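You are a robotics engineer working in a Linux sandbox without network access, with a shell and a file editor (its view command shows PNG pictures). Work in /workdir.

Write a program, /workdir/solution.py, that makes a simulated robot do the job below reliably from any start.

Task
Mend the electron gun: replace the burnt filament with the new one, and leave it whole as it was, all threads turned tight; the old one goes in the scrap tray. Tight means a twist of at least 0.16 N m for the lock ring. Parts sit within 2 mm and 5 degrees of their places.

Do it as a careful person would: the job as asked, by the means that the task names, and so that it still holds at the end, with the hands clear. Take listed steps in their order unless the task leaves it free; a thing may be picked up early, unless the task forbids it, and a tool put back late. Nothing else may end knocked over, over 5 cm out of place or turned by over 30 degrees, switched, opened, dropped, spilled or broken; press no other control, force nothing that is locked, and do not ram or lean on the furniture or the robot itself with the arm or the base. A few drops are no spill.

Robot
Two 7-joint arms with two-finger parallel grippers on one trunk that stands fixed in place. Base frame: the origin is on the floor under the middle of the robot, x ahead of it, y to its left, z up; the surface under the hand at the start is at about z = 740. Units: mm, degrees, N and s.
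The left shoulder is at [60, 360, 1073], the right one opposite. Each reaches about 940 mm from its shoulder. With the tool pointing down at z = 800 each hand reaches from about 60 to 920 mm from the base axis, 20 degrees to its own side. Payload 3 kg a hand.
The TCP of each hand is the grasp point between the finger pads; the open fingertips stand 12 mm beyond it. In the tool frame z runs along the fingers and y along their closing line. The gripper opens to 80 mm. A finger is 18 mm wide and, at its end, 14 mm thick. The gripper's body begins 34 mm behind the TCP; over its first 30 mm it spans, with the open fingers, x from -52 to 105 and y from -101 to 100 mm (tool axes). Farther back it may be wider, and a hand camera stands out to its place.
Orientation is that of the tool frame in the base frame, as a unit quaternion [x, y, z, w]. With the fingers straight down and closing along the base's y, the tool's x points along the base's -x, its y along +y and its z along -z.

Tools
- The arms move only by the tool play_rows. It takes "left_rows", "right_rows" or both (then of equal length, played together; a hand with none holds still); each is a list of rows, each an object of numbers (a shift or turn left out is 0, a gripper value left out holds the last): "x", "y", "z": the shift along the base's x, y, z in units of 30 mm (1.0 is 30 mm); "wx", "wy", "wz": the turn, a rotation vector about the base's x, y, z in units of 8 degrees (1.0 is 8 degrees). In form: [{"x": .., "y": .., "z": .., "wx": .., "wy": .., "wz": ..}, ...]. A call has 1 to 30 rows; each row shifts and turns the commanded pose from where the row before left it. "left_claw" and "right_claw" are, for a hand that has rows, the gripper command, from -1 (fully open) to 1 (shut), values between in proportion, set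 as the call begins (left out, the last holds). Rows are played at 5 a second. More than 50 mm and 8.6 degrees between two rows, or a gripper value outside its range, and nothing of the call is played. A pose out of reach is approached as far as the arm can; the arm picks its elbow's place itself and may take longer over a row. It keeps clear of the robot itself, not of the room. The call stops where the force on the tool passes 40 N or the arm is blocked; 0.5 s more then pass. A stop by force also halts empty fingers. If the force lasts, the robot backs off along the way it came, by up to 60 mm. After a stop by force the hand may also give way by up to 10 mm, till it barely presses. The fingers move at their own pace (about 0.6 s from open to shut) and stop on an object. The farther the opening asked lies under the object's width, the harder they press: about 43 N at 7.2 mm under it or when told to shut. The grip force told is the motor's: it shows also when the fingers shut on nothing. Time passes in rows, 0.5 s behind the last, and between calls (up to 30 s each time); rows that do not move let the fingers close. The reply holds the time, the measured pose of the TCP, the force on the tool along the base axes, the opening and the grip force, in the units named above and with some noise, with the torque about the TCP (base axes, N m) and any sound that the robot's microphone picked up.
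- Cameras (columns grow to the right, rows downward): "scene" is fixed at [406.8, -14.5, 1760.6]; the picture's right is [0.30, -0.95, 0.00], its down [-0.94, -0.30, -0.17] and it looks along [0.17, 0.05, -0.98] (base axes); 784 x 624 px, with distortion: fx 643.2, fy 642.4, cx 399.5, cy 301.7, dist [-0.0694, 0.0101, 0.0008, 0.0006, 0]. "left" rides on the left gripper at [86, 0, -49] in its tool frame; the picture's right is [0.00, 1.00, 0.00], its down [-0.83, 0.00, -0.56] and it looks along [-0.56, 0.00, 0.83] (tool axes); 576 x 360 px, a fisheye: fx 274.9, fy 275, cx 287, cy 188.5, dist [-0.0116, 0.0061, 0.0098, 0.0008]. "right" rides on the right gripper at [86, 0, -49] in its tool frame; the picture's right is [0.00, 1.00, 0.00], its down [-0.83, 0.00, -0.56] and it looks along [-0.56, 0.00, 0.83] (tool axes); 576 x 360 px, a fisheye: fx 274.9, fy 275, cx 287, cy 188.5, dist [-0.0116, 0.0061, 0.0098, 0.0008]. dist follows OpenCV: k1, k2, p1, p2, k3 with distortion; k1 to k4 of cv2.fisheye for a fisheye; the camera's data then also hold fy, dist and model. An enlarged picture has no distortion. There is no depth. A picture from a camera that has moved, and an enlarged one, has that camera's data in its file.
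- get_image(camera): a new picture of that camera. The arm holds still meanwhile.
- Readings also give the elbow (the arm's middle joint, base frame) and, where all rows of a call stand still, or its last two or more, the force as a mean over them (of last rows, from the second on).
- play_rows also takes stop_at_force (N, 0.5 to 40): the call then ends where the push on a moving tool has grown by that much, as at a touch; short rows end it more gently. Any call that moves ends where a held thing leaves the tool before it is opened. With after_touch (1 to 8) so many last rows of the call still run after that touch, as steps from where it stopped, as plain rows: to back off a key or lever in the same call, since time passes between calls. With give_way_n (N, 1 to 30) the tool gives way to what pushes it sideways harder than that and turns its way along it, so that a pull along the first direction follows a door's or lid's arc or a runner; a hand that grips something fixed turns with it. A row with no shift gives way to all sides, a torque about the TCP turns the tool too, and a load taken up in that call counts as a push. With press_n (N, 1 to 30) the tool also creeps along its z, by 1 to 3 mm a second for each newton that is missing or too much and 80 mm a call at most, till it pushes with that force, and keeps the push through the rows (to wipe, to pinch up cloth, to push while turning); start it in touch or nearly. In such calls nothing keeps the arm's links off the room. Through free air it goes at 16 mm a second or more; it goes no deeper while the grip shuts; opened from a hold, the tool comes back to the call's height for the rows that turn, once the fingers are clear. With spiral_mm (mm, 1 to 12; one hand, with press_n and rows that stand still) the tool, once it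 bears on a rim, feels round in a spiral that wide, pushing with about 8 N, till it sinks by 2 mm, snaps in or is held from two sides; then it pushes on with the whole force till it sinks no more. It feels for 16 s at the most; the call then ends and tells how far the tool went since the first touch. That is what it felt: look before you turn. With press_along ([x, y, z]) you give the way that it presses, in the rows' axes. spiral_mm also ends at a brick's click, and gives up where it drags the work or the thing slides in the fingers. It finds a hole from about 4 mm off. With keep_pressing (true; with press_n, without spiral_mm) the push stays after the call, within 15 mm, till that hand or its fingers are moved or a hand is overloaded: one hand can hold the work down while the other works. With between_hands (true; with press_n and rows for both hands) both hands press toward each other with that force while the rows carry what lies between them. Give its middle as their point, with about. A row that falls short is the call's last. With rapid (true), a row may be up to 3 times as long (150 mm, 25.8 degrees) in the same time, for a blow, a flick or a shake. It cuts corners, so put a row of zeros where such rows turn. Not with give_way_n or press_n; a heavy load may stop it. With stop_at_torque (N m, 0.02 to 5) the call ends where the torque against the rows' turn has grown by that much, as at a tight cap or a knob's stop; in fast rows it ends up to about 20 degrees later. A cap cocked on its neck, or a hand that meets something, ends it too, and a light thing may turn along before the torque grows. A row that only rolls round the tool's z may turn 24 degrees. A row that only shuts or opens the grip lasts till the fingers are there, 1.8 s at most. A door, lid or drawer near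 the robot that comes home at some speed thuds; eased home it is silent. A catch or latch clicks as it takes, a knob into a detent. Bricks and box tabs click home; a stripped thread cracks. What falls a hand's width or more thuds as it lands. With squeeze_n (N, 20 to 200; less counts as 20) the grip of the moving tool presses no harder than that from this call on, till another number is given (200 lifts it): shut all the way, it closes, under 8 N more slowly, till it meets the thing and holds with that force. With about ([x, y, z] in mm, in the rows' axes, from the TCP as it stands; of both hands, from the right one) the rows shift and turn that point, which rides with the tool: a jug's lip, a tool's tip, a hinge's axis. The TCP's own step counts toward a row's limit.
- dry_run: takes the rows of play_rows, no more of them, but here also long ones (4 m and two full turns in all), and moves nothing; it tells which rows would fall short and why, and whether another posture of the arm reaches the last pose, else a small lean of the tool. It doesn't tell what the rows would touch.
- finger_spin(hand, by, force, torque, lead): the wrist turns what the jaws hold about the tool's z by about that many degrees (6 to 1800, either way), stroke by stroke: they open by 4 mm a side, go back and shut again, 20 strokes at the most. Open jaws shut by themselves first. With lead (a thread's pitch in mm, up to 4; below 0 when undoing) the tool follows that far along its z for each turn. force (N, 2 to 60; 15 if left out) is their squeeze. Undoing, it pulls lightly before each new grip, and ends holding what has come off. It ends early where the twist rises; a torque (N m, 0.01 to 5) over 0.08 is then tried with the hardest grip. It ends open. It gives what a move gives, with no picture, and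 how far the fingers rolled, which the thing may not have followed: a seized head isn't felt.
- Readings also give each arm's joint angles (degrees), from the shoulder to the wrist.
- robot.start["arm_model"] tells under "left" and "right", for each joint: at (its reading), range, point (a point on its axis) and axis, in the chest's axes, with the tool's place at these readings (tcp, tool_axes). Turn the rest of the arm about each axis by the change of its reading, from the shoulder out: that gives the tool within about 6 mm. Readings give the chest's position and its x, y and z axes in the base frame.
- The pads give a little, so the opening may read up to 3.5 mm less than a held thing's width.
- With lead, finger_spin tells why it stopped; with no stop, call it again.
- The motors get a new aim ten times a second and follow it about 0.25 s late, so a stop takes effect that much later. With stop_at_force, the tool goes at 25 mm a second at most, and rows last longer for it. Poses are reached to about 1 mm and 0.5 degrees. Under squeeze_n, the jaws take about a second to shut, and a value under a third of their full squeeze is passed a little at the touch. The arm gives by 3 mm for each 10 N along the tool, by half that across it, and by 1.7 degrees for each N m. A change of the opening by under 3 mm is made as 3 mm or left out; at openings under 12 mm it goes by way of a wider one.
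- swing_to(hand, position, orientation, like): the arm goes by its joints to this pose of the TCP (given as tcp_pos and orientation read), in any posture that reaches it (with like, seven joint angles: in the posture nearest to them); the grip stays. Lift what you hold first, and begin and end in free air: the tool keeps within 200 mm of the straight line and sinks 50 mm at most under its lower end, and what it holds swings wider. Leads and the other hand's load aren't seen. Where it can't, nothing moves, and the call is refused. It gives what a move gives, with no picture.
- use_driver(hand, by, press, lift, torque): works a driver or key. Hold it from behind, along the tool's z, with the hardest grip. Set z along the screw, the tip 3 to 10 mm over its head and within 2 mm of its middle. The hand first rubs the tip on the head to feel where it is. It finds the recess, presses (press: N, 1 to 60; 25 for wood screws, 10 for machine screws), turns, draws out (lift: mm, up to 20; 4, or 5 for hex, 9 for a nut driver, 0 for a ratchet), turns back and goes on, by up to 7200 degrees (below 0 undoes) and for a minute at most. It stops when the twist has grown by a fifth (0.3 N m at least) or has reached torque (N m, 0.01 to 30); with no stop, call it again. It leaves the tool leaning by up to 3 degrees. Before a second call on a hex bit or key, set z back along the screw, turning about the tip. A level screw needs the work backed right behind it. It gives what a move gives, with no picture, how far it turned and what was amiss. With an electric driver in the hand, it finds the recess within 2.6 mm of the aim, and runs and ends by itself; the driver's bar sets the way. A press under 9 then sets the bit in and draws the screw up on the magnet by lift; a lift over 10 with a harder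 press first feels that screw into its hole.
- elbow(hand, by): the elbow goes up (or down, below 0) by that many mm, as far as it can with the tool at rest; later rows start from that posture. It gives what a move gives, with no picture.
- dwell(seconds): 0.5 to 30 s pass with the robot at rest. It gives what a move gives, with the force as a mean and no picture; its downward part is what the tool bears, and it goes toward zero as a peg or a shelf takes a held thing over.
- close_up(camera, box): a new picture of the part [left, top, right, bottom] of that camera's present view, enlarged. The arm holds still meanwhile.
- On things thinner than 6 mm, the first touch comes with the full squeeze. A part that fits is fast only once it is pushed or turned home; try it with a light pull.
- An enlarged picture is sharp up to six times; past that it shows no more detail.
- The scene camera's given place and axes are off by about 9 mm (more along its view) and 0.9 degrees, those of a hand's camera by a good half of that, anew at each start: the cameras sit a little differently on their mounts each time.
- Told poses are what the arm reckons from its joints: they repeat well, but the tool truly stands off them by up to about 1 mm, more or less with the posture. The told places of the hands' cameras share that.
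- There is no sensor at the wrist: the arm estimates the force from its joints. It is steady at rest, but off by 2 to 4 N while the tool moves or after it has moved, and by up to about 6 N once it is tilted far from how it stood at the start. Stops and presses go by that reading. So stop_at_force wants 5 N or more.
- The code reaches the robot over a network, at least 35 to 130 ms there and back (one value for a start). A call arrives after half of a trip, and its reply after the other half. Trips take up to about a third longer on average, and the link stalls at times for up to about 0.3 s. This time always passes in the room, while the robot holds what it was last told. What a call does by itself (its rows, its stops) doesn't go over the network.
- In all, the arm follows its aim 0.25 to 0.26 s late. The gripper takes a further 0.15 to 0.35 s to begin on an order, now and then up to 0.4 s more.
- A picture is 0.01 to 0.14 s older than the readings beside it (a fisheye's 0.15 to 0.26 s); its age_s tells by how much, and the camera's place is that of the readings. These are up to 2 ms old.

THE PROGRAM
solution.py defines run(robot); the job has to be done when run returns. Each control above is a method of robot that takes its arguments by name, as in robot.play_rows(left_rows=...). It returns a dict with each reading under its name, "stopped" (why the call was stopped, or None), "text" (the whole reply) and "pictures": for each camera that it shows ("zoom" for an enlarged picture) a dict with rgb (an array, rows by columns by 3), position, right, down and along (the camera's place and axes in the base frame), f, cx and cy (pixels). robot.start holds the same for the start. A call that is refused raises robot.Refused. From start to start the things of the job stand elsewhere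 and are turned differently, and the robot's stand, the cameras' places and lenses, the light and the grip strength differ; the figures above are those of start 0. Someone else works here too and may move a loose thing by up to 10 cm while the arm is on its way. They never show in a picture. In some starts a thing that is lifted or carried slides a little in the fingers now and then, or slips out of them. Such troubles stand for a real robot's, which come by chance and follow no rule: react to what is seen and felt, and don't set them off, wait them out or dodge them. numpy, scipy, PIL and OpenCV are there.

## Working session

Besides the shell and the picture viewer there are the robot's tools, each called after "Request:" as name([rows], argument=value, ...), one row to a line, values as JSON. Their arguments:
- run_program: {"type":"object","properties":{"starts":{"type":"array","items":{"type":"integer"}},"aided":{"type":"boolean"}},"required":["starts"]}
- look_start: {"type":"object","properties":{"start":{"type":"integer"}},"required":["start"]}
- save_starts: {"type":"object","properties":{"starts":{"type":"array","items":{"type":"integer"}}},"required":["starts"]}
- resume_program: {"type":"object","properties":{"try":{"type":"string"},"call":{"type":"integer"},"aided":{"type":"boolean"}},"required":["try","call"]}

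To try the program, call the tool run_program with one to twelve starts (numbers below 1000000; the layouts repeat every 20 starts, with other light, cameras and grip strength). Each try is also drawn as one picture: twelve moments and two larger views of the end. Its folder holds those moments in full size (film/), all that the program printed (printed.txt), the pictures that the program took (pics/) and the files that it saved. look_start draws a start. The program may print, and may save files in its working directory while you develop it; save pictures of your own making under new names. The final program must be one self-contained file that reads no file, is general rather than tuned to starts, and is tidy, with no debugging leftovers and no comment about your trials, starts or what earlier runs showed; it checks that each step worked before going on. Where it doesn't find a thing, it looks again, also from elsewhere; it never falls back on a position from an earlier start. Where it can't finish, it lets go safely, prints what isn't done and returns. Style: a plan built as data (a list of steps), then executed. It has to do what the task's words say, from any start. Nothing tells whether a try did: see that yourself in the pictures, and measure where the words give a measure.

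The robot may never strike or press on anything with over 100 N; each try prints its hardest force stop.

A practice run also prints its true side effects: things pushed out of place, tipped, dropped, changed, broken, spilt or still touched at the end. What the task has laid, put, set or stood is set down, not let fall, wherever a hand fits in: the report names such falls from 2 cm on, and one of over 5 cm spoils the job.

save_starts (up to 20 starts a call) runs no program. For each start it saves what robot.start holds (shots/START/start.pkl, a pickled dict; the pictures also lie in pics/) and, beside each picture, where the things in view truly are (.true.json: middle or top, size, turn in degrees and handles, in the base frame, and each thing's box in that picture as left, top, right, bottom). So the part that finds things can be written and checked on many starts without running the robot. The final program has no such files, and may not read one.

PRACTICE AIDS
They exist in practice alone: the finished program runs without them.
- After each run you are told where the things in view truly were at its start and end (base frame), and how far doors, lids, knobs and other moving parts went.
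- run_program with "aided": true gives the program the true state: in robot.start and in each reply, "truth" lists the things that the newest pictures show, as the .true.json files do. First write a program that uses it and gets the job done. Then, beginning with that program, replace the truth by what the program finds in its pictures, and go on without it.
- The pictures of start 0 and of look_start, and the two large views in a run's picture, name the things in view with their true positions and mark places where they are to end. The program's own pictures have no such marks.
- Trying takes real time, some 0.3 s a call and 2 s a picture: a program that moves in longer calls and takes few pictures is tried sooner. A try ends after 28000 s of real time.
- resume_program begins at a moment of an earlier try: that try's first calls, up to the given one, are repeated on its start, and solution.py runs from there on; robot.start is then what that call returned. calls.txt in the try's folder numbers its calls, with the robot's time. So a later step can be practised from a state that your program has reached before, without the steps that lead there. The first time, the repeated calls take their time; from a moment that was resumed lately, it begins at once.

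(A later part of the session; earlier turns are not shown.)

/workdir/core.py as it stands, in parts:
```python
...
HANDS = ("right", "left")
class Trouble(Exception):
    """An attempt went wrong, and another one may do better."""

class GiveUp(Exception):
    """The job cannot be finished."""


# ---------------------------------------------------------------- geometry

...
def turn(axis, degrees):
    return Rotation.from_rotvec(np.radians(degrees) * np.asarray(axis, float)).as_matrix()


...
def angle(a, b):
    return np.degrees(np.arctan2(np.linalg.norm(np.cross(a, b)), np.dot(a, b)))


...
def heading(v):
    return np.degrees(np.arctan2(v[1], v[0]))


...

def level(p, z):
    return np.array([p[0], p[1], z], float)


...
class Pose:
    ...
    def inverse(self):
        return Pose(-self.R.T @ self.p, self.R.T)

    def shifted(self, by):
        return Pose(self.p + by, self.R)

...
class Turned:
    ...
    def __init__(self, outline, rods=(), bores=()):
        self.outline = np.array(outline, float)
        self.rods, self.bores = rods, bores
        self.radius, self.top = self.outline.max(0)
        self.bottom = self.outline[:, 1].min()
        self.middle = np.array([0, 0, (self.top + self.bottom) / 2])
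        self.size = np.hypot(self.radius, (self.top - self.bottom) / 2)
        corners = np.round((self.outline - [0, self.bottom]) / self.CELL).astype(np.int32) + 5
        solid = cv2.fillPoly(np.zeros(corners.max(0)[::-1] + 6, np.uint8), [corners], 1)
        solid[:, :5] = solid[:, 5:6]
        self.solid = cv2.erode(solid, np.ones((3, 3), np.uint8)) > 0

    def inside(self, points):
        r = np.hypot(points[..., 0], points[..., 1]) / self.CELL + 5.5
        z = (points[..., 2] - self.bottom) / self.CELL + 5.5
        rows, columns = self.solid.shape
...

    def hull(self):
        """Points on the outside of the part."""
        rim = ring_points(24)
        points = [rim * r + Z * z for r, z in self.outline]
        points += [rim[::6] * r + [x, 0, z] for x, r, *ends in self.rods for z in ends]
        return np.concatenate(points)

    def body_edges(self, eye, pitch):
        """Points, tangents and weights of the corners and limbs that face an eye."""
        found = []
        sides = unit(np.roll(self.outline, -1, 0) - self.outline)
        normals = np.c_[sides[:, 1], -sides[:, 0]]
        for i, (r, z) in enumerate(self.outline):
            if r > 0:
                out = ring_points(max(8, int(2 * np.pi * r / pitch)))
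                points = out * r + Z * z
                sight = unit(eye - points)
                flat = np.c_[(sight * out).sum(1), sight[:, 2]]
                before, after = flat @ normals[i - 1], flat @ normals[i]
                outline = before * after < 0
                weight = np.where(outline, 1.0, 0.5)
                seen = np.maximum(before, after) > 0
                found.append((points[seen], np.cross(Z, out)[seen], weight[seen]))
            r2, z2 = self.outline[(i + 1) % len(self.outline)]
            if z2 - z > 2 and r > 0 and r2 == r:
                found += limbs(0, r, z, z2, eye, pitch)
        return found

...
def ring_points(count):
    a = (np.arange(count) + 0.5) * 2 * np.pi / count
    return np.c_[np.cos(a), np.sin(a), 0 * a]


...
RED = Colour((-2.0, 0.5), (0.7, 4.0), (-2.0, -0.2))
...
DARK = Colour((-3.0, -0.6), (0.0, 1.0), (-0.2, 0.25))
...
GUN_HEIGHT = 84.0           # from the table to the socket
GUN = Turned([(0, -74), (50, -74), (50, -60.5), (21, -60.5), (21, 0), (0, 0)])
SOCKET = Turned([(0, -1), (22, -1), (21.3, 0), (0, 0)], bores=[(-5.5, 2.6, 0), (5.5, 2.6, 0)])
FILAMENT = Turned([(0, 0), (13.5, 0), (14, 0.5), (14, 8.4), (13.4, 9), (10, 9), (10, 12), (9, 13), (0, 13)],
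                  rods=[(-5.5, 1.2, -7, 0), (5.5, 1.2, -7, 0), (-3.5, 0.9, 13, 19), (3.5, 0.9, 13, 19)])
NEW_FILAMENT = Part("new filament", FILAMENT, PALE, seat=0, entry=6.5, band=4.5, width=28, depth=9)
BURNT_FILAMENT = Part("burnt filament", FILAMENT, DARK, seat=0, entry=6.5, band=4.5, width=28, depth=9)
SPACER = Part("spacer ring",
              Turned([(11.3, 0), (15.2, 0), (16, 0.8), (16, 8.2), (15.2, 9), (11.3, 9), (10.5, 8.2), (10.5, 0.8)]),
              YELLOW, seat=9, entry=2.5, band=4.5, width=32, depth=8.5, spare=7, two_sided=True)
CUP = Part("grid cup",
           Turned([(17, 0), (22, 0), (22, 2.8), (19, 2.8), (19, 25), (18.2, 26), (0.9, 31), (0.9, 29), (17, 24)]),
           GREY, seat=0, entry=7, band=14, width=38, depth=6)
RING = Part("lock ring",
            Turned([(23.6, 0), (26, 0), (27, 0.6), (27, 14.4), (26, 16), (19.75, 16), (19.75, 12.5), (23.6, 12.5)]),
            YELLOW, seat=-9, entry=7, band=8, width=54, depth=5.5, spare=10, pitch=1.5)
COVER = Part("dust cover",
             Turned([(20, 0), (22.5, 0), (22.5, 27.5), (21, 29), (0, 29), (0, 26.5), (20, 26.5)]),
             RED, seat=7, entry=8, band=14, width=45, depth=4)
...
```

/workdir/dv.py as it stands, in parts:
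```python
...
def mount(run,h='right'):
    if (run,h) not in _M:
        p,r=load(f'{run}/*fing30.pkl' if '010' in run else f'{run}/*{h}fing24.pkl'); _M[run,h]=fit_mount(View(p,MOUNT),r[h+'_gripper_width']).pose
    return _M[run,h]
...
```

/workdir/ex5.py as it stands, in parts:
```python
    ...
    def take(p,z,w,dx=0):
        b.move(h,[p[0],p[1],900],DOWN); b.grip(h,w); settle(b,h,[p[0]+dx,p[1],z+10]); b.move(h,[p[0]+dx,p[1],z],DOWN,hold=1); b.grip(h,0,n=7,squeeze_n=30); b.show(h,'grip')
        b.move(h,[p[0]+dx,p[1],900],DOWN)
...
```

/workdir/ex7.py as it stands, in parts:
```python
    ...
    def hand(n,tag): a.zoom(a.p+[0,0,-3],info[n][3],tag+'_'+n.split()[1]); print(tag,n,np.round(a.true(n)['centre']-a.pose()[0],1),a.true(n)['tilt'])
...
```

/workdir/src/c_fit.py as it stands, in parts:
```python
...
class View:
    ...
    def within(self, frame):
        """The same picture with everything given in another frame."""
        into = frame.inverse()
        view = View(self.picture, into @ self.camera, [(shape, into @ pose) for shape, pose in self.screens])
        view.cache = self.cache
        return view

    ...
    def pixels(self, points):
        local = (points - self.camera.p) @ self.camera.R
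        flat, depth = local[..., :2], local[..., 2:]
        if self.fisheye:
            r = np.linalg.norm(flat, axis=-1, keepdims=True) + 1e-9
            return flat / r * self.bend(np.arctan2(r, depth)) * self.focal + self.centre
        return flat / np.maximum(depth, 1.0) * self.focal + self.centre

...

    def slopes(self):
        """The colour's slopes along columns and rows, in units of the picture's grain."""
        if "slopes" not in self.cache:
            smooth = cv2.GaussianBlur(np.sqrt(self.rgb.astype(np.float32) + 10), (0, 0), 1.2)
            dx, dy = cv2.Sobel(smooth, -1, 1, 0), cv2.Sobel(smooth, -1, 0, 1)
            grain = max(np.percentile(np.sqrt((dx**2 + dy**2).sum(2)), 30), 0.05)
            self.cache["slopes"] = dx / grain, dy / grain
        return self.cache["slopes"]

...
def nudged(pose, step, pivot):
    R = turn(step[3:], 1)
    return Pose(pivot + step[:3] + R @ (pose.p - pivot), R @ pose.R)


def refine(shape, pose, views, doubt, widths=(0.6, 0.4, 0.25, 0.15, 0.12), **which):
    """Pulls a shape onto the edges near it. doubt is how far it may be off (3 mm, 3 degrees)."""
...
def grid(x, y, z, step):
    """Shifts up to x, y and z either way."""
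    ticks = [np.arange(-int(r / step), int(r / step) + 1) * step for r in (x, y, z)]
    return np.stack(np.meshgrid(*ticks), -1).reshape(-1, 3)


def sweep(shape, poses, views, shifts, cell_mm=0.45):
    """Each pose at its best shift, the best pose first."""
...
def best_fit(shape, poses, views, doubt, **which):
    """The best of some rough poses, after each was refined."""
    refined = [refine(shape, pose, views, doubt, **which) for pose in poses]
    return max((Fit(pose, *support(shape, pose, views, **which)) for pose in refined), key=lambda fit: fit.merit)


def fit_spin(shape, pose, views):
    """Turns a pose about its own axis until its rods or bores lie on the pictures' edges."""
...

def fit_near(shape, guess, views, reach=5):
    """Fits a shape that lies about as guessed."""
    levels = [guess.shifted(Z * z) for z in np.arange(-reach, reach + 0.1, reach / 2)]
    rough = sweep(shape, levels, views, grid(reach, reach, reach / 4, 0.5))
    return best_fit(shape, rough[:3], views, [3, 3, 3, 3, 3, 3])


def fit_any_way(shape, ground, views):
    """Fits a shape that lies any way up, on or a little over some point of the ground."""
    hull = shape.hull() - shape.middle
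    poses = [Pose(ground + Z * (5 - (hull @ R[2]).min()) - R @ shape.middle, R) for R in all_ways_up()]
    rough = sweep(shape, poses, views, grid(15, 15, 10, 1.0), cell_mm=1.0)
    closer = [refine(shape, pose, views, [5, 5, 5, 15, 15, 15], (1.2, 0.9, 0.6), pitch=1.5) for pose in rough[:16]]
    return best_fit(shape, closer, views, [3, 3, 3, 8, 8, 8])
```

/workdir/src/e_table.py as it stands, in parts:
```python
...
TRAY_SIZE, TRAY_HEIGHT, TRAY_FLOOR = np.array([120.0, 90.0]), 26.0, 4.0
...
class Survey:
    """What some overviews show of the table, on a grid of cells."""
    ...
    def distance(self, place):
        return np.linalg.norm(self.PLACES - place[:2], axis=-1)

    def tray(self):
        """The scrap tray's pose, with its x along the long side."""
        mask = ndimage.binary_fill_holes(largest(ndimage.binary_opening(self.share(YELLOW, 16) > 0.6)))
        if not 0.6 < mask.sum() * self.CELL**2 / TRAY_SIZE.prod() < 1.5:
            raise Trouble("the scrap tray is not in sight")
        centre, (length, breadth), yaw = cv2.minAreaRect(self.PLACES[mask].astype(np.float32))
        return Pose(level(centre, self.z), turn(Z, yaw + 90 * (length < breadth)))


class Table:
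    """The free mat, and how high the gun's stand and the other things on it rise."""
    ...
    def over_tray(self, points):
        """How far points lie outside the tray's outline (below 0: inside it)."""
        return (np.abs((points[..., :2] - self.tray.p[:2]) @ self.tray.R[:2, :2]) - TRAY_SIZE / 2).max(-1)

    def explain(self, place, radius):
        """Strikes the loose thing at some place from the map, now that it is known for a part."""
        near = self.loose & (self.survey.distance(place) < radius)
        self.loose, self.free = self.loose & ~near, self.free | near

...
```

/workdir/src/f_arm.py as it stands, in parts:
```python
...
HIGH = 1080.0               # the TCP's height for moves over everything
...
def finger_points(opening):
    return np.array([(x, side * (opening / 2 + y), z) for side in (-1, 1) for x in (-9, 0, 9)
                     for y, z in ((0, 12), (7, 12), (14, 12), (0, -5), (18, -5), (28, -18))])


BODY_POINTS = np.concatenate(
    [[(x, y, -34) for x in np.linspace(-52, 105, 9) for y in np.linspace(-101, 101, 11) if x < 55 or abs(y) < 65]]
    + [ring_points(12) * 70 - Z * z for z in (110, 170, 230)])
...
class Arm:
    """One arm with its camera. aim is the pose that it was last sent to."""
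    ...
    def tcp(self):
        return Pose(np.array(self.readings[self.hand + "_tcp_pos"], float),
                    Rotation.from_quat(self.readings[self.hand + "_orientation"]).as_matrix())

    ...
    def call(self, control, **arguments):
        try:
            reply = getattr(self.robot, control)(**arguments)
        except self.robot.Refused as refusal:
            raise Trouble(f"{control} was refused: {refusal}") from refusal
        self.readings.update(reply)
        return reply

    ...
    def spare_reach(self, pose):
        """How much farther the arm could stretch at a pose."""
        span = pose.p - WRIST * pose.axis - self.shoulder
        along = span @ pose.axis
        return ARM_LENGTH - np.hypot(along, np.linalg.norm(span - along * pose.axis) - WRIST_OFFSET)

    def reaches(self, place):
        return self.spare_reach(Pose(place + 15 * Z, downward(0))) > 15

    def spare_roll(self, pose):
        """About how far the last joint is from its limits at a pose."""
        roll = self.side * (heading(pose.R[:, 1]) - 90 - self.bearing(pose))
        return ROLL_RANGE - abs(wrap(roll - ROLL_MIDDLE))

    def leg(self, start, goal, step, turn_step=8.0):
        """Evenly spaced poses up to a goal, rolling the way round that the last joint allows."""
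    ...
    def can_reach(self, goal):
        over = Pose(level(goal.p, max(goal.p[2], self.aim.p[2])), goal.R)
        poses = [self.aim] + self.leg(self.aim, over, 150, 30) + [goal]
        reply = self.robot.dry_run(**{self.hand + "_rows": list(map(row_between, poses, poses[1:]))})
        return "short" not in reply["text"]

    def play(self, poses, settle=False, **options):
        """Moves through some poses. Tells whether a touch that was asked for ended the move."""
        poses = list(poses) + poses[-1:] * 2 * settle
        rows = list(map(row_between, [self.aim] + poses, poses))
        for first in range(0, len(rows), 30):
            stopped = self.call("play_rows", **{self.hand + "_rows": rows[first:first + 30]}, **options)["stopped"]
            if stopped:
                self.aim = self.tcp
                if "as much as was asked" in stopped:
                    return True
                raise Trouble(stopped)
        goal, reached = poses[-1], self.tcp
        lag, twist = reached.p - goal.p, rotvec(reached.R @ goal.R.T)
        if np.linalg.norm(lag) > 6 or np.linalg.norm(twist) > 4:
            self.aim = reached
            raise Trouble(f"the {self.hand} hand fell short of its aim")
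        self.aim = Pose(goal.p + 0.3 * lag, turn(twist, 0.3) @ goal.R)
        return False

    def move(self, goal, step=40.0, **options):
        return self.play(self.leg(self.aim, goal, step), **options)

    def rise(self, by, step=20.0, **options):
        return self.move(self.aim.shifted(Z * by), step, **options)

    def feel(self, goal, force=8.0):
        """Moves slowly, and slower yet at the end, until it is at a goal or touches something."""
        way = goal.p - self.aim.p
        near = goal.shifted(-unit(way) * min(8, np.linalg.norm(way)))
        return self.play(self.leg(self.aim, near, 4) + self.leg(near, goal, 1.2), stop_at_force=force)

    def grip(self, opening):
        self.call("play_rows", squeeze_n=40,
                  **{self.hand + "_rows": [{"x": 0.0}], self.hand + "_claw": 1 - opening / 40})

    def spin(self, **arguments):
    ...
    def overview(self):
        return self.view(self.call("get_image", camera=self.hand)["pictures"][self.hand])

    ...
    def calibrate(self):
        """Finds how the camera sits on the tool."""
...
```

```bash
cd /workdir && python - <<'EOF'
s=open('src/f_arm.py').read()
s=s.replace('''        over = Pose(level(goal.p, max(goal.p[2], self.aim.p[2])), goal.R)
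        poses = [self.aim] + self.leg(self.aim, over, 150, 30) + [goal]
''','''        poses = [self.aim] + self.leg(self.aim, goal, 150, 30)
''').replace('''return "short" not in reply["text"]''','''return "every row is in reach" in reply["text"]''')
s=s.replace('''    def play(self, poses, settle=False, **options):
        """Moves through some poses. Tells whether a touch that was asked for ended the move."""
''','''    def play(self, poses, settle=False, opening=None, **options):
        """Moves through some poses. Tells whether a touch that was asked for ended the move."""
        if opening is not None:
            options[self.hand + "_claw"] = 1 - opening / 40
''').replace('''        self.call("play_rows", squeeze_n=40,
                  **{self.hand + "_rows": [{"x": 0.0}], self.hand + "_claw": 1 - opening / 40})
''','''        self.play([self.aim], opening=opening, squeeze_n=40)
''')
open('src/f_arm.py','w').write(s)
s=open('src/b_shape.py').read()
s=s.replace('''        self.solid = cv2.erode(solid, np.ones((3, 3), np.uint8)) > 0
''','''        self.solid = cv2.erode(solid, np.ones((3, 3), np.uint8)) > 0
        rim = ring_points(24)
        self.hull = np.concatenate([rim * r + Z * z for r, z in self.outline]
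                                   + [rim[::6] * r + [x, 0, z] for x, r, *ends in rods for z in ends])
''')
a=s.index('    def hull(self):'); b=s.index('    def body_edges')
s=s[:a]+s[b:]
open('src/b_shape.py','w').write(s)
s=open('src/c_fit.py').read()
s=s.replace('shape.hull()','shape.hull')
a=s.index('def fit_near'); b=s.index('def fit_any_way')
s=s[:a]+'''def fit_near(shape, guess, views):
    """Fits a shape that lies about as guessed."""
    rough = sweep(shape, [guess.shifted(Z * z) for z in np.arange(-6, 6.1, 2)], views, grid(7, 7, 0, 0.5))
    return best_fit(shape, rough[:3], views, [3, 3, 3, 3, 3, 3])


def fit_held(shape, guess, view):
    """Fits a shape between the pads, where it may have slid and swung; all in the tool's frame."""
    poses = [nudged(guess, np.array([0, 0, z, 0, swung, 0]), guess(shape.middle))
             for z in np.arange(-6, 9.1, 3) for swung in np.arange(-30, 30.1, 6)]
    return best_fit(shape, sweep(shape, poses, [view], grid(9, 2, 0, 0.5))[:5], [view], [3, 1, 3, 1, 6, 1])


'''+s[b:]
s=s.replace('''    def slopes(self):''','''    def shade(self, shape, pose):
        """How bright a shape is, as a share of the bright parts of the picture."""
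        outline = cv2.convexHull(self.pixels(pose(shape.hull)).astype(np.int32))
        inside = cv2.fillConvexPoly(np.zeros(self.rgb.shape[:2], np.uint8), outline, 1) > 0
        return np.median(self.rgb[inside]) / np.percentile(self.rgb, 90)

    def slopes(self):''')
open('src/c_fit.py','w').write(s)
s=open('src/a_geom.py').read()
s=s.replace('''class GiveUp(Exception):
    """The job cannot be finished."""


''','').replace('''    def shifted(self, by):''','''    def turn_to(self, other):
        return np.degrees(np.arccos(np.clip((np.sum(self.R * other.R) - 1) / 2, -1, 1)))

    def shifted(self, by):''').replace('''def level(p, z):''','''def apart(a, b):
    """The distance between two places as seen from above."""
    return np.linalg.norm(a[..., :2] - b[..., :2], axis=-1)


def level(p, z):''')
open('src/a_geom.py','w').write(s)
s=open('src/e_table.py').read()
s=s.replace("return np.linalg.norm(self.PLACES - place[:2], axis=-1)","return apart(self.PLACES, place)")
open('src/e_table.py','w').write(s)
EOF
cat > src/g_job.py <<'EOF'
# ---------------------------------------------------------------- the job

TABLE_GUESS = 740.0
SURE, FAIR = 0.42, 0.33     # shares of a drawing's edges that one picture, or a pair, has to show
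HOVER = 45.0                # from so high over a grasp the part is looked at
YAWS = np.arange(0, 360, 15.0)
TWIST = 0.35                # N m, with a good margin over what counts as tight


def leans(best, step):
    """Leans of the tool in even steps from the best one, as far as the hand may ever go."""
    return [lean for lean in best + step * np.arange(-80, 81) if -56 < lean < 37]


class Job:
    """What is known of the work, and the skills that change it."""

    def __init__(self, robot):
        readings = dict(robot.start)
        self.arms = [Arm(robot, hand, readings) for hand in HANDS]
        self.arm = self.fitter = self.arms[0]   # the arm at work, and the one that works on the gun
        self.table = self.socket = None
        self.poses = {}                         # of the parts that lie somewhere
        self.missing = {}                       # for each other part, the ground where it was last
        self.held = self.in_hand = None         # the part in the hand, and its pose in the tool's frame
        self.shunned = []                       # tool poses that have failed
        self.surveys = 0

    # ------------------------------------------------------------ moving

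    def ground(self, points, but=None):
        heights = self.table.ground(points)
        for part, pose in self.poses.items():
            if part is not but:
                hull, middle = pose(part.shape.hull), pose(part.shape.middle)
                over = apart(points, middle) < apart(hull, middle).max() + 2
                heights[over] = np.maximum(heights[over], hull[:, 2].max())
        return heights

    def sunk(self, tools, points, but=None):
        """For each pose of the tool, how deep some points that ride with it lie in the things around."""
        places = np.array([tool(points) for tool in tools])
        return (self.ground(places.reshape(-1, 3), but).reshape(len(tools), -1) - places[..., 2]).max(1)

    def choose(self, options, opening, but=None):
        """Of some (cost, tool pose) options, the best that has room and that the arm can take."""
        costs, tools = zip(*options)
        arm, costs = self.arm, np.array(costs, float)
        for points, margin, weight in ((finger_points(opening), 0.6, 10), (BODY_POINTS, 4, 10),
                                       (finger_points(opening + 10) * [1.5, 1, 1], 0, 0.3),
                                       (BODY_POINTS * [1.15, 1.15, 1], 4, 0.05)):
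            costs += weight * np.maximum(self.sunk(tools, points, but) + margin, 0)
        costs += [2 * max(12 - arm.spare_reach(tool), 0) + max(25 - arm.spare_roll(tool), 0)
                  + 0.01 * max(90 - arm.spare_roll(tool), 0) + 0.02 * tool.turn_to(arm.aim) for tool in tools]

        def like(pose, degrees):
            return np.array([tool.turn_to(pose) < degrees and apart(tool.p, pose.p) < 15 for tool in tools])

        for pose in self.shunned:
            costs += 20 * like(pose, 20)
        for _ in range(15):
            best = tools[costs.argmin()]
            if arm.can_reach(best):
                return best
            costs += 1000 * like(best, 8)
        raise Trouble(f"the {arm.hand} hand finds no way there")

    def travel(self, goal, opening=None):
        """Goes to a pose, over the things between but no higher than it takes."""
        arm = self.arm
        points = [finger_points(arm.opening), finger_points(opening or arm.opening), BODY_POINTS]
        if self.held:
            points.append(self.in_hand(self.held.shape.hull))
        step = 30 if self.held else 45
        for floor in np.arange(self.table.z, HIGH, 8):
            up, over = (Pose(level(pose.p, max(pose.p[2], floor)), pose.R) for pose in (arm.aim, goal))
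            if self.sunk([up] + arm.leg(up, over, 20), np.concatenate(points)).max() < -10:
                break
        poses = arm.leg(up, over, step)
        if up.p[2] > arm.aim.p[2]:
            poses = arm.leg(arm.aim, up, step) + [up] + poses
        if over.p[2] > goal.p[2]:
            poses += [over] + arm.leg(over, goal, step / 2)
        arm.play(poses, settle=not self.held, opening=opening)

    def withdraw(self, arm):
        if np.linalg.norm(arm.aim.p - arm.rest.p) > 10:
            up = Pose(level(arm.aim.p, HIGH), arm.aim.R)
            arm.play(arm.leg(arm.aim, up, 45) + arm.leg(up, arm.rest, 45))

    def use(self, arm):
        if arm is not self.arm:
            self.withdraw(self.arm)
            self.arm = arm

    def arm_for(self, place, wanted):
        if wanted.reaches(place):
            return wanted
        return min(self.arms, key=lambda arm: apart(arm.shoulder, place))

    # ------------------------------------------------------------ looking

    def survey(self):
        """Maps the table from above, each time from other places."""
        back, aside = [(0, 0), (50, 80), (-50, -70)][self.surveys % 3]
        self.surveys += 1
        views = []
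        for arm in sorted(self.arms, key=lambda arm: arm is self.arm):
            self.use(arm)
            for x, y, lean in ((400, 120, -15), (560, 250, 0)):
                stand = Pose(np.array([x - back, 50 + arm.side * (y + aside), HIGH]), downward(0, lean))
                arm.rise(HIGH - arm.aim.p[2], 45)
                arm.move(stand, 45, settle=True)
                if arm.mount is None:
                    arm.calibrate()
                views.append(arm.overview())
        survey = Survey(views, self.table.z if self.table else TABLE_GUESS)
        self.table = Table(survey, self.socket.p if self.socket else survey.gun())
        for part, pose in self.poses.items():
            self.table.explain(pose(part.shape.middle), part.shape.size + 12)

    def close_up(self, point, radius, but=None):
        screens = [(part.shape, pose) for part, pose in self.poses.items() if part is not but]
        screens += [(GUN, self.socket)] if self.socket else []
        return self.arm.close_up(point, radius, [screen for screen in screens if apart(screen[1].p, point) < 100])

    def two_views(self, point, radius, opening):
        """Close-ups of a point from two sides."""
        views = []
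        for _ in range(2):
            options = []
            for R in (downward(yaw, lean) for yaw in YAWS for lean in (0, -20, 15)):
                for height in (55, 80, 110):
                    tool = Pose(point - height * R[:, 2], R)
                    sight = point + np.outer(np.arange(0.2, 1, 0.1), tool(self.arm.mount.p) - point)
                    cost = 0.2 * height + 0.3 * angle(R[:, 2], -Z) + 30 * (self.ground(sight) > sight[:, 2] + 10).any()
                    options.append((cost + sum(max(85 - tool.turn_to(view.tool), 0) for view in views), tool))
            self.travel(self.choose(options, opening + 10), opening)
            views.append(self.close_up(point, radius))
        return views

    def accept(self, part, fit, views, least):
        """Notes where a part lies, if a fit is good enough."""
        if fit.share < least or part.shape is FILAMENT and (views[0].shade(FILAMENT, fit.pose) < 0.4) != (part.colour is DARK):
            return False
        pose = fit_spin(part.shape, fit.pose, views).pose if part.shape.rods else fit.pose
        if part.two_sided and pose.tilt > 90:
            pose = pose @ Pose(Z * part.shape.top, turn(X, 180))
        self.poses[part] = pose
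        self.missing.pop(part, None)
        self.table.explain(pose(part.shape.middle), part.shape.size + 12)
        return True

    def confirm(self, part):
        """Looks whether a part lies as it is thought to, and notes it as missing if not."""
        guess = self.poses[part]
        middle = guess(part.shape.middle)
        views = [self.close_up(middle, part.shape.size + 13, but=part)]
        if self.accept(part, fit_near(part.shape, guess, views), views, SURE):
            return True
        del self.poses[part]
        self.missing[part] = level(middle, guess(part.shape.hull)[:, 2].min())
        return False

    def examine(self, part, ground):
        """Looks for a part that lies any way up at some place."""
        self.use(self.arm_for(ground, self.arm))
        views = self.two_views(ground + Z * (part.shape.middle[2] + 6), part.shape.size + 22, part.opening)
        return self.accept(part, fit_any_way(part.shape, ground, views), views, FAIR)

    def likely_places(self, part):
        others = [(pose.p, other.shape.radius + 8) for other, pose in self.poses.items()]
        return self.table.likely_places(part, others + [(self.socket.p, 32)])

    def hiding_places(self):
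        """Places on the gun's stand and in the tray, where colours tell little."""
        foot = level(self.socket.p, self.table.z)
        return [*(foot + 37 * ring_points(8) + 24 * Z), *(foot + 66 * ring_points(12) + 10 * Z),
                *self.table.tray(grid(30, 15, 0, 15)[::2] + TRAY_FLOOR * Z)]

    def search(self, part):
        """Finds a missing part: where it was last, or else wherever it may be on the table."""
        last = self.missing[part]
        if self.examine(part, last):
            return
        self.survey()
        hiding = sorted(self.hiding_places(), key=lambda place: apart(place, last))[:14]
        if not any(self.examine(part, place) for place in self.likely_places(part) + hiding):
            raise Trouble(f"the {part.name} is nowhere to be seen")

    def find(self, part):
        if part not in self.poses or not self.confirm(part):
            self.search(part)

    def check_grip(self):
        if self.arm.opening < 3:
            raise Trouble(f"the {self.held.name} has left the hand")

    def held_well(self):
        """Measures how the part sits in the hand, and tells whether it can go on the gun like that."""
        self.check_grip()
        part, arm = self.held, self.arm
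        view = arm.close_up((arm.tcp @ self.in_hand)(part.shape.middle), part.shape.size + 12)
        view = view.within(view.tool)
        fit = fit_held(part.shape, self.in_hand, view)
        if fit.share < FAIR:
            return False
        self.in_hand = fit_spin(part.shape, fit.pose, [view]).pose if part.shape.rods else fit.pose
        fingertips = self.in_hand.inverse()(finger_points(arm.opening))[:, 2].min()
        return (angle(self.in_hand.axis, -Z) < 8 and fingertips > 0.3 - part.spare
                and abs(arm.opening - part.width) < 4)

    def seat(self, part):
        return self.socket.shifted(Z * part.seat)

    def on_gun(self, part, over_seat):
        """Whether a part sits straight on the gun, at most so high over its seat."""
        pose, seat = self.poses[part], self.seat(part)
        return apart(pose.p, seat.p) < 2 and pose.tilt < 4 and -2 < pose.p[2] - seat.p[2] < over_seat

    # ------------------------------------------------------------ handling

    def grasps(self, part):
        """Options to grip a part across its axis, as nearly from its top as can be."""
        pose = self.poses[part]
        if min(pose.tilt, 180 - pose.tilt) < 5:
            pins = heading(pose.R[:, 0]) if part.shape.rods else 0
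            ways = [(pins + yaw, lean, 5 * (bool(part.shape.rods) and yaw % 180 not in (30, 150)))
                    for yaw in YAWS for lean in leans(0, 5)]
        else:
            ways = [(heading(side * pose.axis), lean, 0) for side in (1, -1) for lean in leans(-side * pose.tilt, 2)]
        for yaw, lean, cost in ways:
            R = downward(yaw, lean)
            askew = angle(-R[:, 2], pose.axis)
            for extra, (depth, raised) in enumerate(((part.depth, 0), (9, 0), (9, 1.5), (9, 3))):
                yield (cost + askew + 10 * (askew > 6) + 2.5 * extra,
                       Pose(pose(Z * part.band) - depth * R[:, 2] + raised * Z, R))

    def straddle(self, part):
        """Brings the open fingers round a part. Tells whether it was there."""
        arm = self.arm
        grasp = self.choose(self.grasps(part), part.opening, but=part)
        for _ in range(3):
            self.travel(grasp.shifted(Z * HOVER), part.opening)
            if not self.confirm(part):
                return False
            grasp = self.choose(self.grasps(part), part.opening, but=part)
            if grasp.turn_to(arm.aim) < 12:
                break
        else:
            self.travel(grasp.shifted(Z * HOVER))
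        arm.move(grasp.shifted(Z * 35))
        if arm.feel(grasp) and arm.tcp.p[2] > grasp.p[2] + 2.5:
            self.shunned.append(grasp)
            raise Trouble(f"the fingers met something beside the {part.name}")
        return True

    def unscrew(self, part):
        for _ in range(5):
            if "come off" in self.arm.spin(by=-1800, force=25, lead=-part.pitch):
                return
        self.arm.grip(part.opening)
        raise Trouble(f"the {part.name} does not come off its thread")

    def pick(self, part):
        arm = self.arm
        if not self.straddle(part):
            return
        in_hand = arm.tcp.inverse() @ self.poses[part]
        if part.pitch and self.on_gun(part, part.entry):
            self.unscrew(part)
        arm.grip(0)
        if not part.width - 5 < arm.opening < 2 * part.shape.radius + 3:
            arm.grip(part.opening)
            raise Trouble(f"the fingers missed the {part.name}")
        del self.poses[part]
        self.held, self.in_hand = part, in_hand.shifted(-Y * in_hand(Z * part.band)[1])
        arm.rise(self.sunk([arm.aim], self.in_hand(part.shape.hull))[0] + 18, 8)

    def release(self):
        """Opens the fingers, backs off and looks how the part has settled."""
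        self.check_grip()
        part, self.held = self.held, None
        self.poses[part] = self.arm.tcp @ self.in_hand
        self.arm.grip(part.opening)
        self.arm.rise(HOVER, 15, settle=True)
        self.find(part)

    def placings(self, place):
        """Options to stand the held part on some place: upright if it can be, else on its side."""
        hull, middle = self.in_hand(self.held.shape.hull), self.in_hand(self.held.shape.middle)
        axis = self.in_hand.axis
        for lean in leans(-np.degrees(np.arctan2(axis[0], -axis[2])), 3):
            R = downward(0, lean)
            tilt, depth = angle(R @ axis, Z), (hull @ R[2]).min()
            for yaw in YAWS:
                R = downward(yaw, lean)
                yield tilt if tilt < 42 else 50 + abs(tilt - 90), Pose(place - level(R @ middle, depth), R)

    def set_down(self, place):
        goal = self.choose(self.placings(place), self.held.opening)
        self.travel(goal.shifted(Z * 18))
        self.check_grip()
        if self.arm.feel(goal.shifted(-Z), 6) and self.arm.tcp.p[2] > goal.p[2] + 4:
            self.shunned.append(goal)
            raise Trouble(f"the {self.held.name} touched something too early")
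        self.release()

    def free_place(self, need, arms):
        """A place near the hand with so much free mat round it, well within reach of some arms."""
        distance = self.table.survey.distance
        room = np.minimum(self.table.room(), distance(self.socket.p) - 100)
        for part, pose in self.poses.items():
            room = np.minimum(room, distance(pose.p) - part.shape.size - 60 * (part is NEW_FILAMENT))
        for tool in self.shunned:
            room = np.minimum(room, distance(tool.p))
        score = 10 * np.minimum(room, need) - distance(self.arm.tcp.p) - 10 * np.maximum(330 - Survey.PLACES[..., 0], 0)
        for arm in arms:
            score -= 10 * np.maximum(distance(arm.shoulder) - 780 + need, 0)
        return level(Survey.PLACES[np.unravel_index(score.argmax(), score.shape)], self.table.z)

    def fetch(self, part, arm, upright):
        """Gets a part into some hand: by way of the table if it has to change hands or be turned up."""
        for _ in range(14):
            if not self.held:
                if part not in self.poses:
                    self.search(part)
                at_gun = apart(self.poses[part].p, self.socket.p) < 20
                self.use(self.fitter if at_gun else self.arm_for(self.poses[part].p, arm))
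                self.pick(part)
                continue
            well = self.held_well()
            if self.arm is arm and (well or not upright):
                return
            self.set_down(self.free_place(80 if well else 130, {self.arm, arm}))
        raise Trouble(f"the {part.name} cannot be got into the hand the right way up")

    # ------------------------------------------------------------ the steps

    def find_things(self):
        self.socket, self.poses = None, {}
        self.withdraw(self.arm)
        self.survey()
        gun = self.table.survey.gun()
        self.fitter = self.arm_for(gun, self.arms[0])
        self.use(self.fitter)
        self.poses[COVER] = Pose(gun + Z * (GUN_HEIGHT + COVER.seat))
        self.travel(self.choose(self.grasps(COVER), COVER.opening, but=COVER).shifted(Z * HOVER), COVER.opening)
        if not self.confirm(COVER) and not self.examine(COVER, self.missing[COVER]):
            raise Trouble("the gun is not where it seemed to be")
        self.socket = Pose(self.poses[COVER].p - Z * COVER.seat)
        self.table.survey.z = self.socket.p[2] - GUN_HEIGHT
        self.table = Table(self.table.survey, self.socket.p)
        places = self.likely_places(NEW_FILAMENT)
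        if not places:
            raise Trouble("the new filament is not in sight")
        self.poses[NEW_FILAMENT] = Pose(places[0] - Z * FILAMENT.hull[:, 2].min())
        self.poses.update({part: self.seat(part) for part in (BURNT_FILAMENT, SPACER, CUP, RING)})

    def lay_aside(self, part):
        self.fetch(part, self.fitter, upright=False)
        self.set_down(self.free_place(60, {self.arm}))
        if apart(self.poses[part].p, self.socket.p) < 70:
            raise Trouble(f"the {part.name} is still at the gun")

    def look_at_tray(self):
        self.travel(Pose(self.table.tray.p + [-25, 0, 140], downward(0)))
        self.arm.rise(0, settle=True)
        self.table.tray = Survey([self.arm.overview()], self.table.z).tray()

    def scrap(self, part):
        self.fetch(part, self.arm_for(self.table.tray.p, self.fitter), upright=False)
        self.look_at_tray()
        self.set_down(self.table.tray(TRAY_FLOOR * Z))
        self.look_at_tray()
        hull = self.poses[part](part.shape.hull)
        if self.table.over_tray(hull).max() > 0 or hull[:, 2].min() > self.table.z + TRAY_FLOOR + 5:
            raise Trouble(f"the {part.name} does not lie in the tray")

    def find_socket(self):
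        self.use(self.fitter)
        views = self.two_views(self.socket.p, 34, NEW_FILAMENT.opening)
        for view in views:
            del view.screens[1:]
        top = fit_near(SOCKET, self.socket, views)
        holes = fit_spin(SOCKET, Pose(top.pose.p), views)
        if min(top.share, holes.share) < FAIR:
            raise Trouble("the socket's holes are not to be seen")
        pose = refine(SOCKET, holes.pose, views, [1, 1, 1, 0.01, 0.01, 3], details=True)
        self.socket = Pose(pose.p, turn(Z, heading(pose.R[:, 0])))

    def seatings(self, part):
        for spin in (0, 180) if part.shape.rods else YAWS:
            yield 0, Pose(self.seat(part).p, self.socket.R @ turn(Z, spin)) @ self.in_hand.inverse()

    def put_on(self, part):
        self.fetch(part, self.fitter, upright=True)
        arm = self.arm
        goal = self.choose(self.seatings(part), part.opening)
        clear = Z * (self.sunk([goal], self.in_hand(np.r_[part.shape.hull, [[0, 0, 0]]]))[0] + 12)
        self.travel(goal.shifted(clear))
        if not self.held_well():
            raise Trouble(f"the {part.name} has shifted in the hand")
        goal = self.choose(self.seatings(part), part.opening)
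        self.travel(goal.shifted(clear))
        arm.feel(goal.shifted(-2 * Z), 7)
        self.check_grip()
        if arm.tcp.p[2] - goal.p[2] > part.entry:
            raise Trouble(f"the {part.name} does not go on")
        self.release()
        if not self.on_gun(part, part.entry if part.pitch else 1.5):
            raise Trouble(f"the {part.name} does not sit in its place")

    def tighten(self, part):
        if self.held or part not in self.poses or not self.on_gun(part, part.entry):
            self.put_on(part)
        if not self.straddle(part):
            raise Trouble(f"the {part.name} is not on the gun")
        stopped = ""
        for _ in range(5):
            stopped = stopped or self.arm.spin(by=1800, force=20, lead=part.pitch, torque=TWIST)
        self.arm.grip(part.opening)
        self.arm.rise(HOVER, 15, settle=True)
        self.find(part)
        if not self.on_gun(part, 1.5):
            self.pick(part)
            raise Trouble(f"the {part.name} has not gone down its thread")
        if "rose to the torque" not in stopped:
            raise Trouble(f"the {part.name} is not tight")

    def stand_clear(self):
        for arm in self.arms:
            self.withdraw(arm)

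    # ------------------------------------------------------------ mishaps

    def recover(self):
        """Backs off after a mishap, and notes a part that has left the hand."""
        arm = self.arm
        arm.rise(min(35, HIGH - arm.aim.p[2]), 12)
        if self.held and arm.opening < 3:
            part, self.held = self.held, None
            over_gun = apart(arm.tcp.p, self.socket.p) < 20
            self.missing[part] = self.seat(part).p if over_gun else level(arm.tcp.p, self.table.z)

    def let_go(self):
        """Leaves the work safely: what is held is set down, and the hands go clear."""
        for _ in range(3):
            try:
                self.recover()
                if self.held:
                    self.set_down(self.free_place(60, {self.arm}))
                return self.stand_clear()
            except Trouble as trouble:
                print(f"While letting go: {trouble}")


EOF
cat > src/h_plan.py <<'EOF'
# ---------------------------------------------------------------- the plan

PLAN = [
    ("find the gun, the scrap tray and the new filament", Job.find_things),
    ("take off the dust cover", Job.lay_aside, COVER),
    ("unscrew the lock ring and take it off", Job.lay_aside, RING),
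    ("take off the grid cup", Job.lay_aside, CUP),
    ("take off the spacer ring", Job.lay_aside, SPACER),
    ("put the burnt filament in the scrap tray", Job.scrap, BURNT_FILAMENT),
    ("find the holes of the socket", Job.find_socket),
    ("plug in the new filament", Job.put_on, NEW_FILAMENT),
    ("put back the spacer ring", Job.put_on, SPACER),
    ("put back the grid cup", Job.put_on, CUP),
    ("put back the lock ring", Job.put_on, RING),
    ("turn the lock ring tight", Job.tighten, RING),
    ("put back the dust cover", Job.put_on, COVER),
    ("take the hands clear", Job.stand_clear),
]
ATTEMPTS = 7


def carry_out(job, words, skill, *parts):
    """Tries a step until its own checks pass."""
    for attempt in range(ATTEMPTS):
        try:
            if attempt:
                job.recover()
            skill(job, *parts)
            job.shunned.clear()
            return True
        except Trouble as trouble:
            print(f"Trying to {words}: {trouble}")
    return False


def run(robot):
    job = Job(robot)
    for index, step in enumerate(PLAN):
        if not carry_out(job, *step):
            job.let_go()
            print("Not done: " + "; ".join(words for words, *_ in PLAN[index:]))
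            return
        print(f"Done: {step[0]}")
EOF
python - <<'EOF'
s=open('/workdir/src/e_table.py').read()
s=s.replace('''    def tray(self):''','''    def gun(self):
        """The place of the gun, known by its red cover."""
        spots = self.spots(RED, COVER.shape.radius, GUN_HEIGHT + COVER.seat + COVER.shape.top)
        if not spots or spots[0][0] < 0.5:
            raise Trouble("the gun is not in sight")
        return spots[0][1]

    def tray(self):''')
open('/workdir/src/e_table.py','w').write(s)
EOF
cat > hooks.py <<'EOF'


# ================= development hooks (not part of the final program)
import pickle as _pk, time as _time
np.set_printoptions(precision=1,suppress=True,linewidth=200)
_S={'n':0,'job':None}
def _t(): return '%6.1f'%_S['job'].arms[0].readings['clock']
def _wrap(cls,name):
    def deco(f):
        old=getattr(cls,name) if cls else globals()[name]
        def new(*a,**k): return f(old,*a,**k)
        setattr(cls,name,new) if cls else globals().__setitem__(name,new)
    return deco
@_wrap(Job,'__init__')
def _(old,s,r): old(s,r); _S['job']=s
@_wrap(Arm,'call')
def _(old,s,c,**k):
    r=old(s,c,**k)
    if c not in('get_image','close_up'):
        extra=[x for x in r['text'].split('\n') if not x.startswith(('left_','right_','chest','clock','stopped','stops so')) and 'joints allow' not in x]
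        if extra or r['stopped']: print(_t(),'    !',c,(r['stopped'] or '')[:70],extra,s.tcp.p,s.opening,r[s.hand+'_force'])
    return r
@_wrap(Arm,'view')
def _(old,s,p,*a):
    v=old(s,p,*a); _S['n']+=1; q=dict(p); q['rgb']=cv2.imencode('.png',p['rgb'][...,::-1])[1]
    _pk.dump((q,(v.camera.p,v.camera.R),(v.tool.p,v.tool.R),s.opening,s.hand,{k.name:(P.p,P.R) for k,P in _S['job'].poses.items()}),open('w%03d.pkl'%_S['n'],'wb'))
    return v
@_wrap(Arm,'can_reach')
def _(old,s,g):
    r=old(s,g)
    if not r: print(_t(),'    cannot reach',g.p,_ori(g),round(s.spare_reach(g)),round(s.spare_roll(g)))
    return r
def _ori(g): return 'yaw %.0f lean %.0f'%(heading(g.R[:,1])-90,np.degrees(np.arctan2(-g.R[2,0],-g.R[2,2])))
def _tr(name):
    for t in _S['job'].arms[0].readings.get('truth',[]):
        if t['name']==name: return 'truth %s %s'%(t['centre'],t['tilt'])
    return ''
@_wrap(None,'fit_mount')
def _(old,v,o):
    f=old(v,o); print(_t(),'  mount w%d'%_S['n'],f.pose.p,round(f.share,2)); return f
@_wrap(Survey,'spots')
def _(old,s,*a):
    r=old(s,*a); print(_t(),'  spots w%d'%_S['n'],[(round(float(x),2),p[:2].tolist()) for x,p in r]); return r
@_wrap(Survey,'tray')
def _(old,s):
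    r=old(s); print(_t(),'  tray w%d'%_S['n'],r.p,round(heading(r.R[:,0])),_tr('scrap tray')); return r
@_wrap(Job,'accept')
def _(old,s,part,fit,views,least):
    r=old(s,part,fit,views,least); P=s.poses[part] if r else fit.pose
    print(_t(),'  %s w%d x%d'%('saw' if r else 'NO',_S['n'],len(views)),part.name,P(part.shape.middle),'tilt %.1f share %.2f'%(P.tilt,fit.share),
          'spin %.0f shade %.2f'%(heading(P.R[:,0]),views[0].shade(FILAMENT,P)) if part.shape.rods and fit.due else '',_tr(part.name)); return r
@_wrap(None,'fit_held')
def _(old,sh,g,v):
    f=old(sh,g,v); _S['held']=f.share,f.pose(sh.middle)-g(sh.middle); return f
@_wrap(Job,'held_well')
def _(old,s):
    r=old(s); H=s.in_hand
    print(_t(),'  held w%d'%_S['n'],s.held.name,r,H(Z*s.held.band),'askew %.1f share %.2f'%(angle(H.axis,-Z),_S['held'][0]),'moved',_S['held'][1],'w',s.arm.opening,'spin %.0f'%heading(H.R[:,0]) if s.held.shape.rods else ''); return r
@_wrap(Arm,'feel')
def _(old,s,g,*a):
    r=old(s,g,*a); print(_t(),'  feel',s.hand,g.p,_ori(g),'touch' if r else '','off',s.tcp.p-g.p,'j7',s.readings[s.hand+'_joint angles'][6]); return r
@_wrap(None,'fit_spin')
def _(old,sh,*a):
    f=old(sh,*a); _S['spin']=f.share; return f
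_fs=Job.find_socket
def _find_socket(s):
    try: _fs(s)
    finally: print(_t(),'  socket w%d'%_S['n'],s.socket.p,'spin %.1f share %.2f'%(heading(s.socket.R[:,0]),_S['spin']))
PLAN=[(w,_find_socket if f is _fs else f,*p) for w,f,*p in PLAN]
EOF
cat > build.sh <<'EOF'
#!/bin/bash
# build.sh -> core.py ; build.sh dev [extra.py] -> solution.py with hooks ; build.sh final -> solution.py
cd /workdir; cat src/[a-z]_*.py > core.py
[ "$1" = dev ] && cat core.py hooks.py $2 > solution.py
[ "$1" = final ] && cp core.py solution.py
python -c "import core"
EOF
./build.sh dev; wc -l core.py
```

```text
1369 core.py
```

Request:
run_program(starts=[62], aided=true)

```text
start 62: the program ran to its end; ended at 533 s after 227 calls; force stops 0; side effects: none; picture: runs/013_start62/film.png
truly, at the start (base frame, mm): new filament middle [526.0, -31.0, 753.0], turned 149.0 degrees; dust cover middle [620.0, 100.0, 846.0], turned -90.0 degrees; lock ring middle [620.0, 100.0, 823.0], turned -90.0 degrees; gun scrap top [689.0, -146.0, 744.0], turned -58.0 degrees; scrap tray middle [689.0, -146.0, 753.0], turned -58.0 degrees; filament holder middle [704.0, -3.0, 747.0], turned -112.0 degrees
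truly, at the end (base frame, mm): new filament middle [620.0, 100.0, 830.0], turned -93.0 degrees; dust cover middle [620.0, 99.0, 845.0], turned -90.0 degrees; lock ring middle [620.0, 100.0, 823.0], turned -138.0 degrees; burnt filament middle [693.0, -147.0, 757.0], turned 176.0 degrees; gun scrap top [689.0, -146.0, 744.0], turned -58.0 degrees
t 0.3 share 0.60  truth [394.0, 150.0, 755.0] 0
 368.7   feel right [393.4 151.1 759.2] yaw -240 lean 0  off [0.1 0.2 0.1] j7 -44.8
 371.5   held w40 grid cup True [0.4 0.  5.6] askew 0.2 share 0.67 moved [ 0.2  0.  -0.4] w 38.0 
 375.4   held w41 grid cup True [0.3 0.  5.7] askew 0.2 share 0.71 moved [-0. -0.  0.] w 38.0 
 380.3   feel right [619.8 100.4 842.1] yaw -240 lean 0  off [0.5 0.5 1.4] j7 -69.3
 383.0   saw w42 x1 grid cup [620.6 100.9 839.3] tilt 0.3 share 0.73  truth [621.0, 100.0, 840.0] 0
Done: put back the grid cup
 386.4   saw w43 x1 lock ring [456.2  87.  748.3] tilt 0.3 share 0.58  truth [456.0, 87.0, 748.0] 0
 391.6   feel right [456.2  87.  753.8] yaw -240 lean 0  off [-0.4  0.2  0.4] j7 -53.0
 394.4   held w44 lock ring True [ 0.8 -0.   6.1] askew 0.1 share 0.75 moved [ 0.4 -0.   0.2] w 53.5 
 397.8   held w45 lock ring True [ 0.8 -0.   6.1] askew 0.1 share 0.76 moved [0. 0. 0.] w 53.5 
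 403.4     ! play_rows stopped in row 18 (right hand): the force on the tool changed by as mu [] [619.6 100.8 834.1] 53.5 [-0.8, -1.2, -0.2]
 403.4   feel right [619.5 100.7 827.5] yaw -240 lean -0 touch off [0.1 0.1 6.6] j7 -69.1
 406.1   saw w46 x1 lock ring [620.  100.6 828.3] tilt 0.7 share 0.76  truth [620.0, 100.0, 828.0] 0
Done: put back the lock ring
 408.5   saw w47 x1 lock ring [620.2 100.6 828.1] tilt 0.7 share 0.75  truth [620.0, 100.0, 828.0] 0
 413.7   feel right [620.2 100.6 833.6] yaw -240 lean 0  off [-0.   0.7  0.5] j7 -69.2
 479.6     ! finger_spin  ['fingers rolled: 1100.0', 'strokes: 7'] [619.8 100.4 829.4] 68.5 [-0.1, -0.9, 0.6]
 502.7     ! finger_spin the twist at the wrist rose to the torque asked for ['fingers rolled: 41.0', 'strokes: 2'] [619.9 100.1 829. ] 68.0 [0.0, -0.6, 0.3]
 504.9   saw w48 x1 lock ring [620.1 100.5 823.4] tilt 0.7 share 0.75  truth [620.0, 100.0, 823.0] 0
Done: turn the lock ring tight
 509.1   saw w49 x1 dust cover [476.7 171.5 754. ] tilt 0.3 share 0.82  truth [477.0, 171.0, 754.0] 0
 514.1   feel right [476.7 171.5 757.5] yaw -255 lean 0  off [0.1 0.  0.8] j7 -38.3
 516.9   held w50 dust cover True [0.3 0.  4.4] askew 0.4 share 0.80 moved [ 0.3  0.  -0.4] w 43.5 
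 520.5   held w51 dust cover True [0.3 0.  4.4] askew 0.4 share 0.80 moved [ 0.  0. -0.] w 43.5 
 525.5   feel right [619.9 100.4 847.8] yaw -255 lean -0  off [ 0.1 -0.1  1.5] j7 -54.8
 528.2   saw w52 x1 dust cover [620.  100.3 844.8] tilt 0.2 share 0.81  truth [620.0, 99.0, 845.0] 0
Done: put back the dust cover
Done: take the hands clear
```

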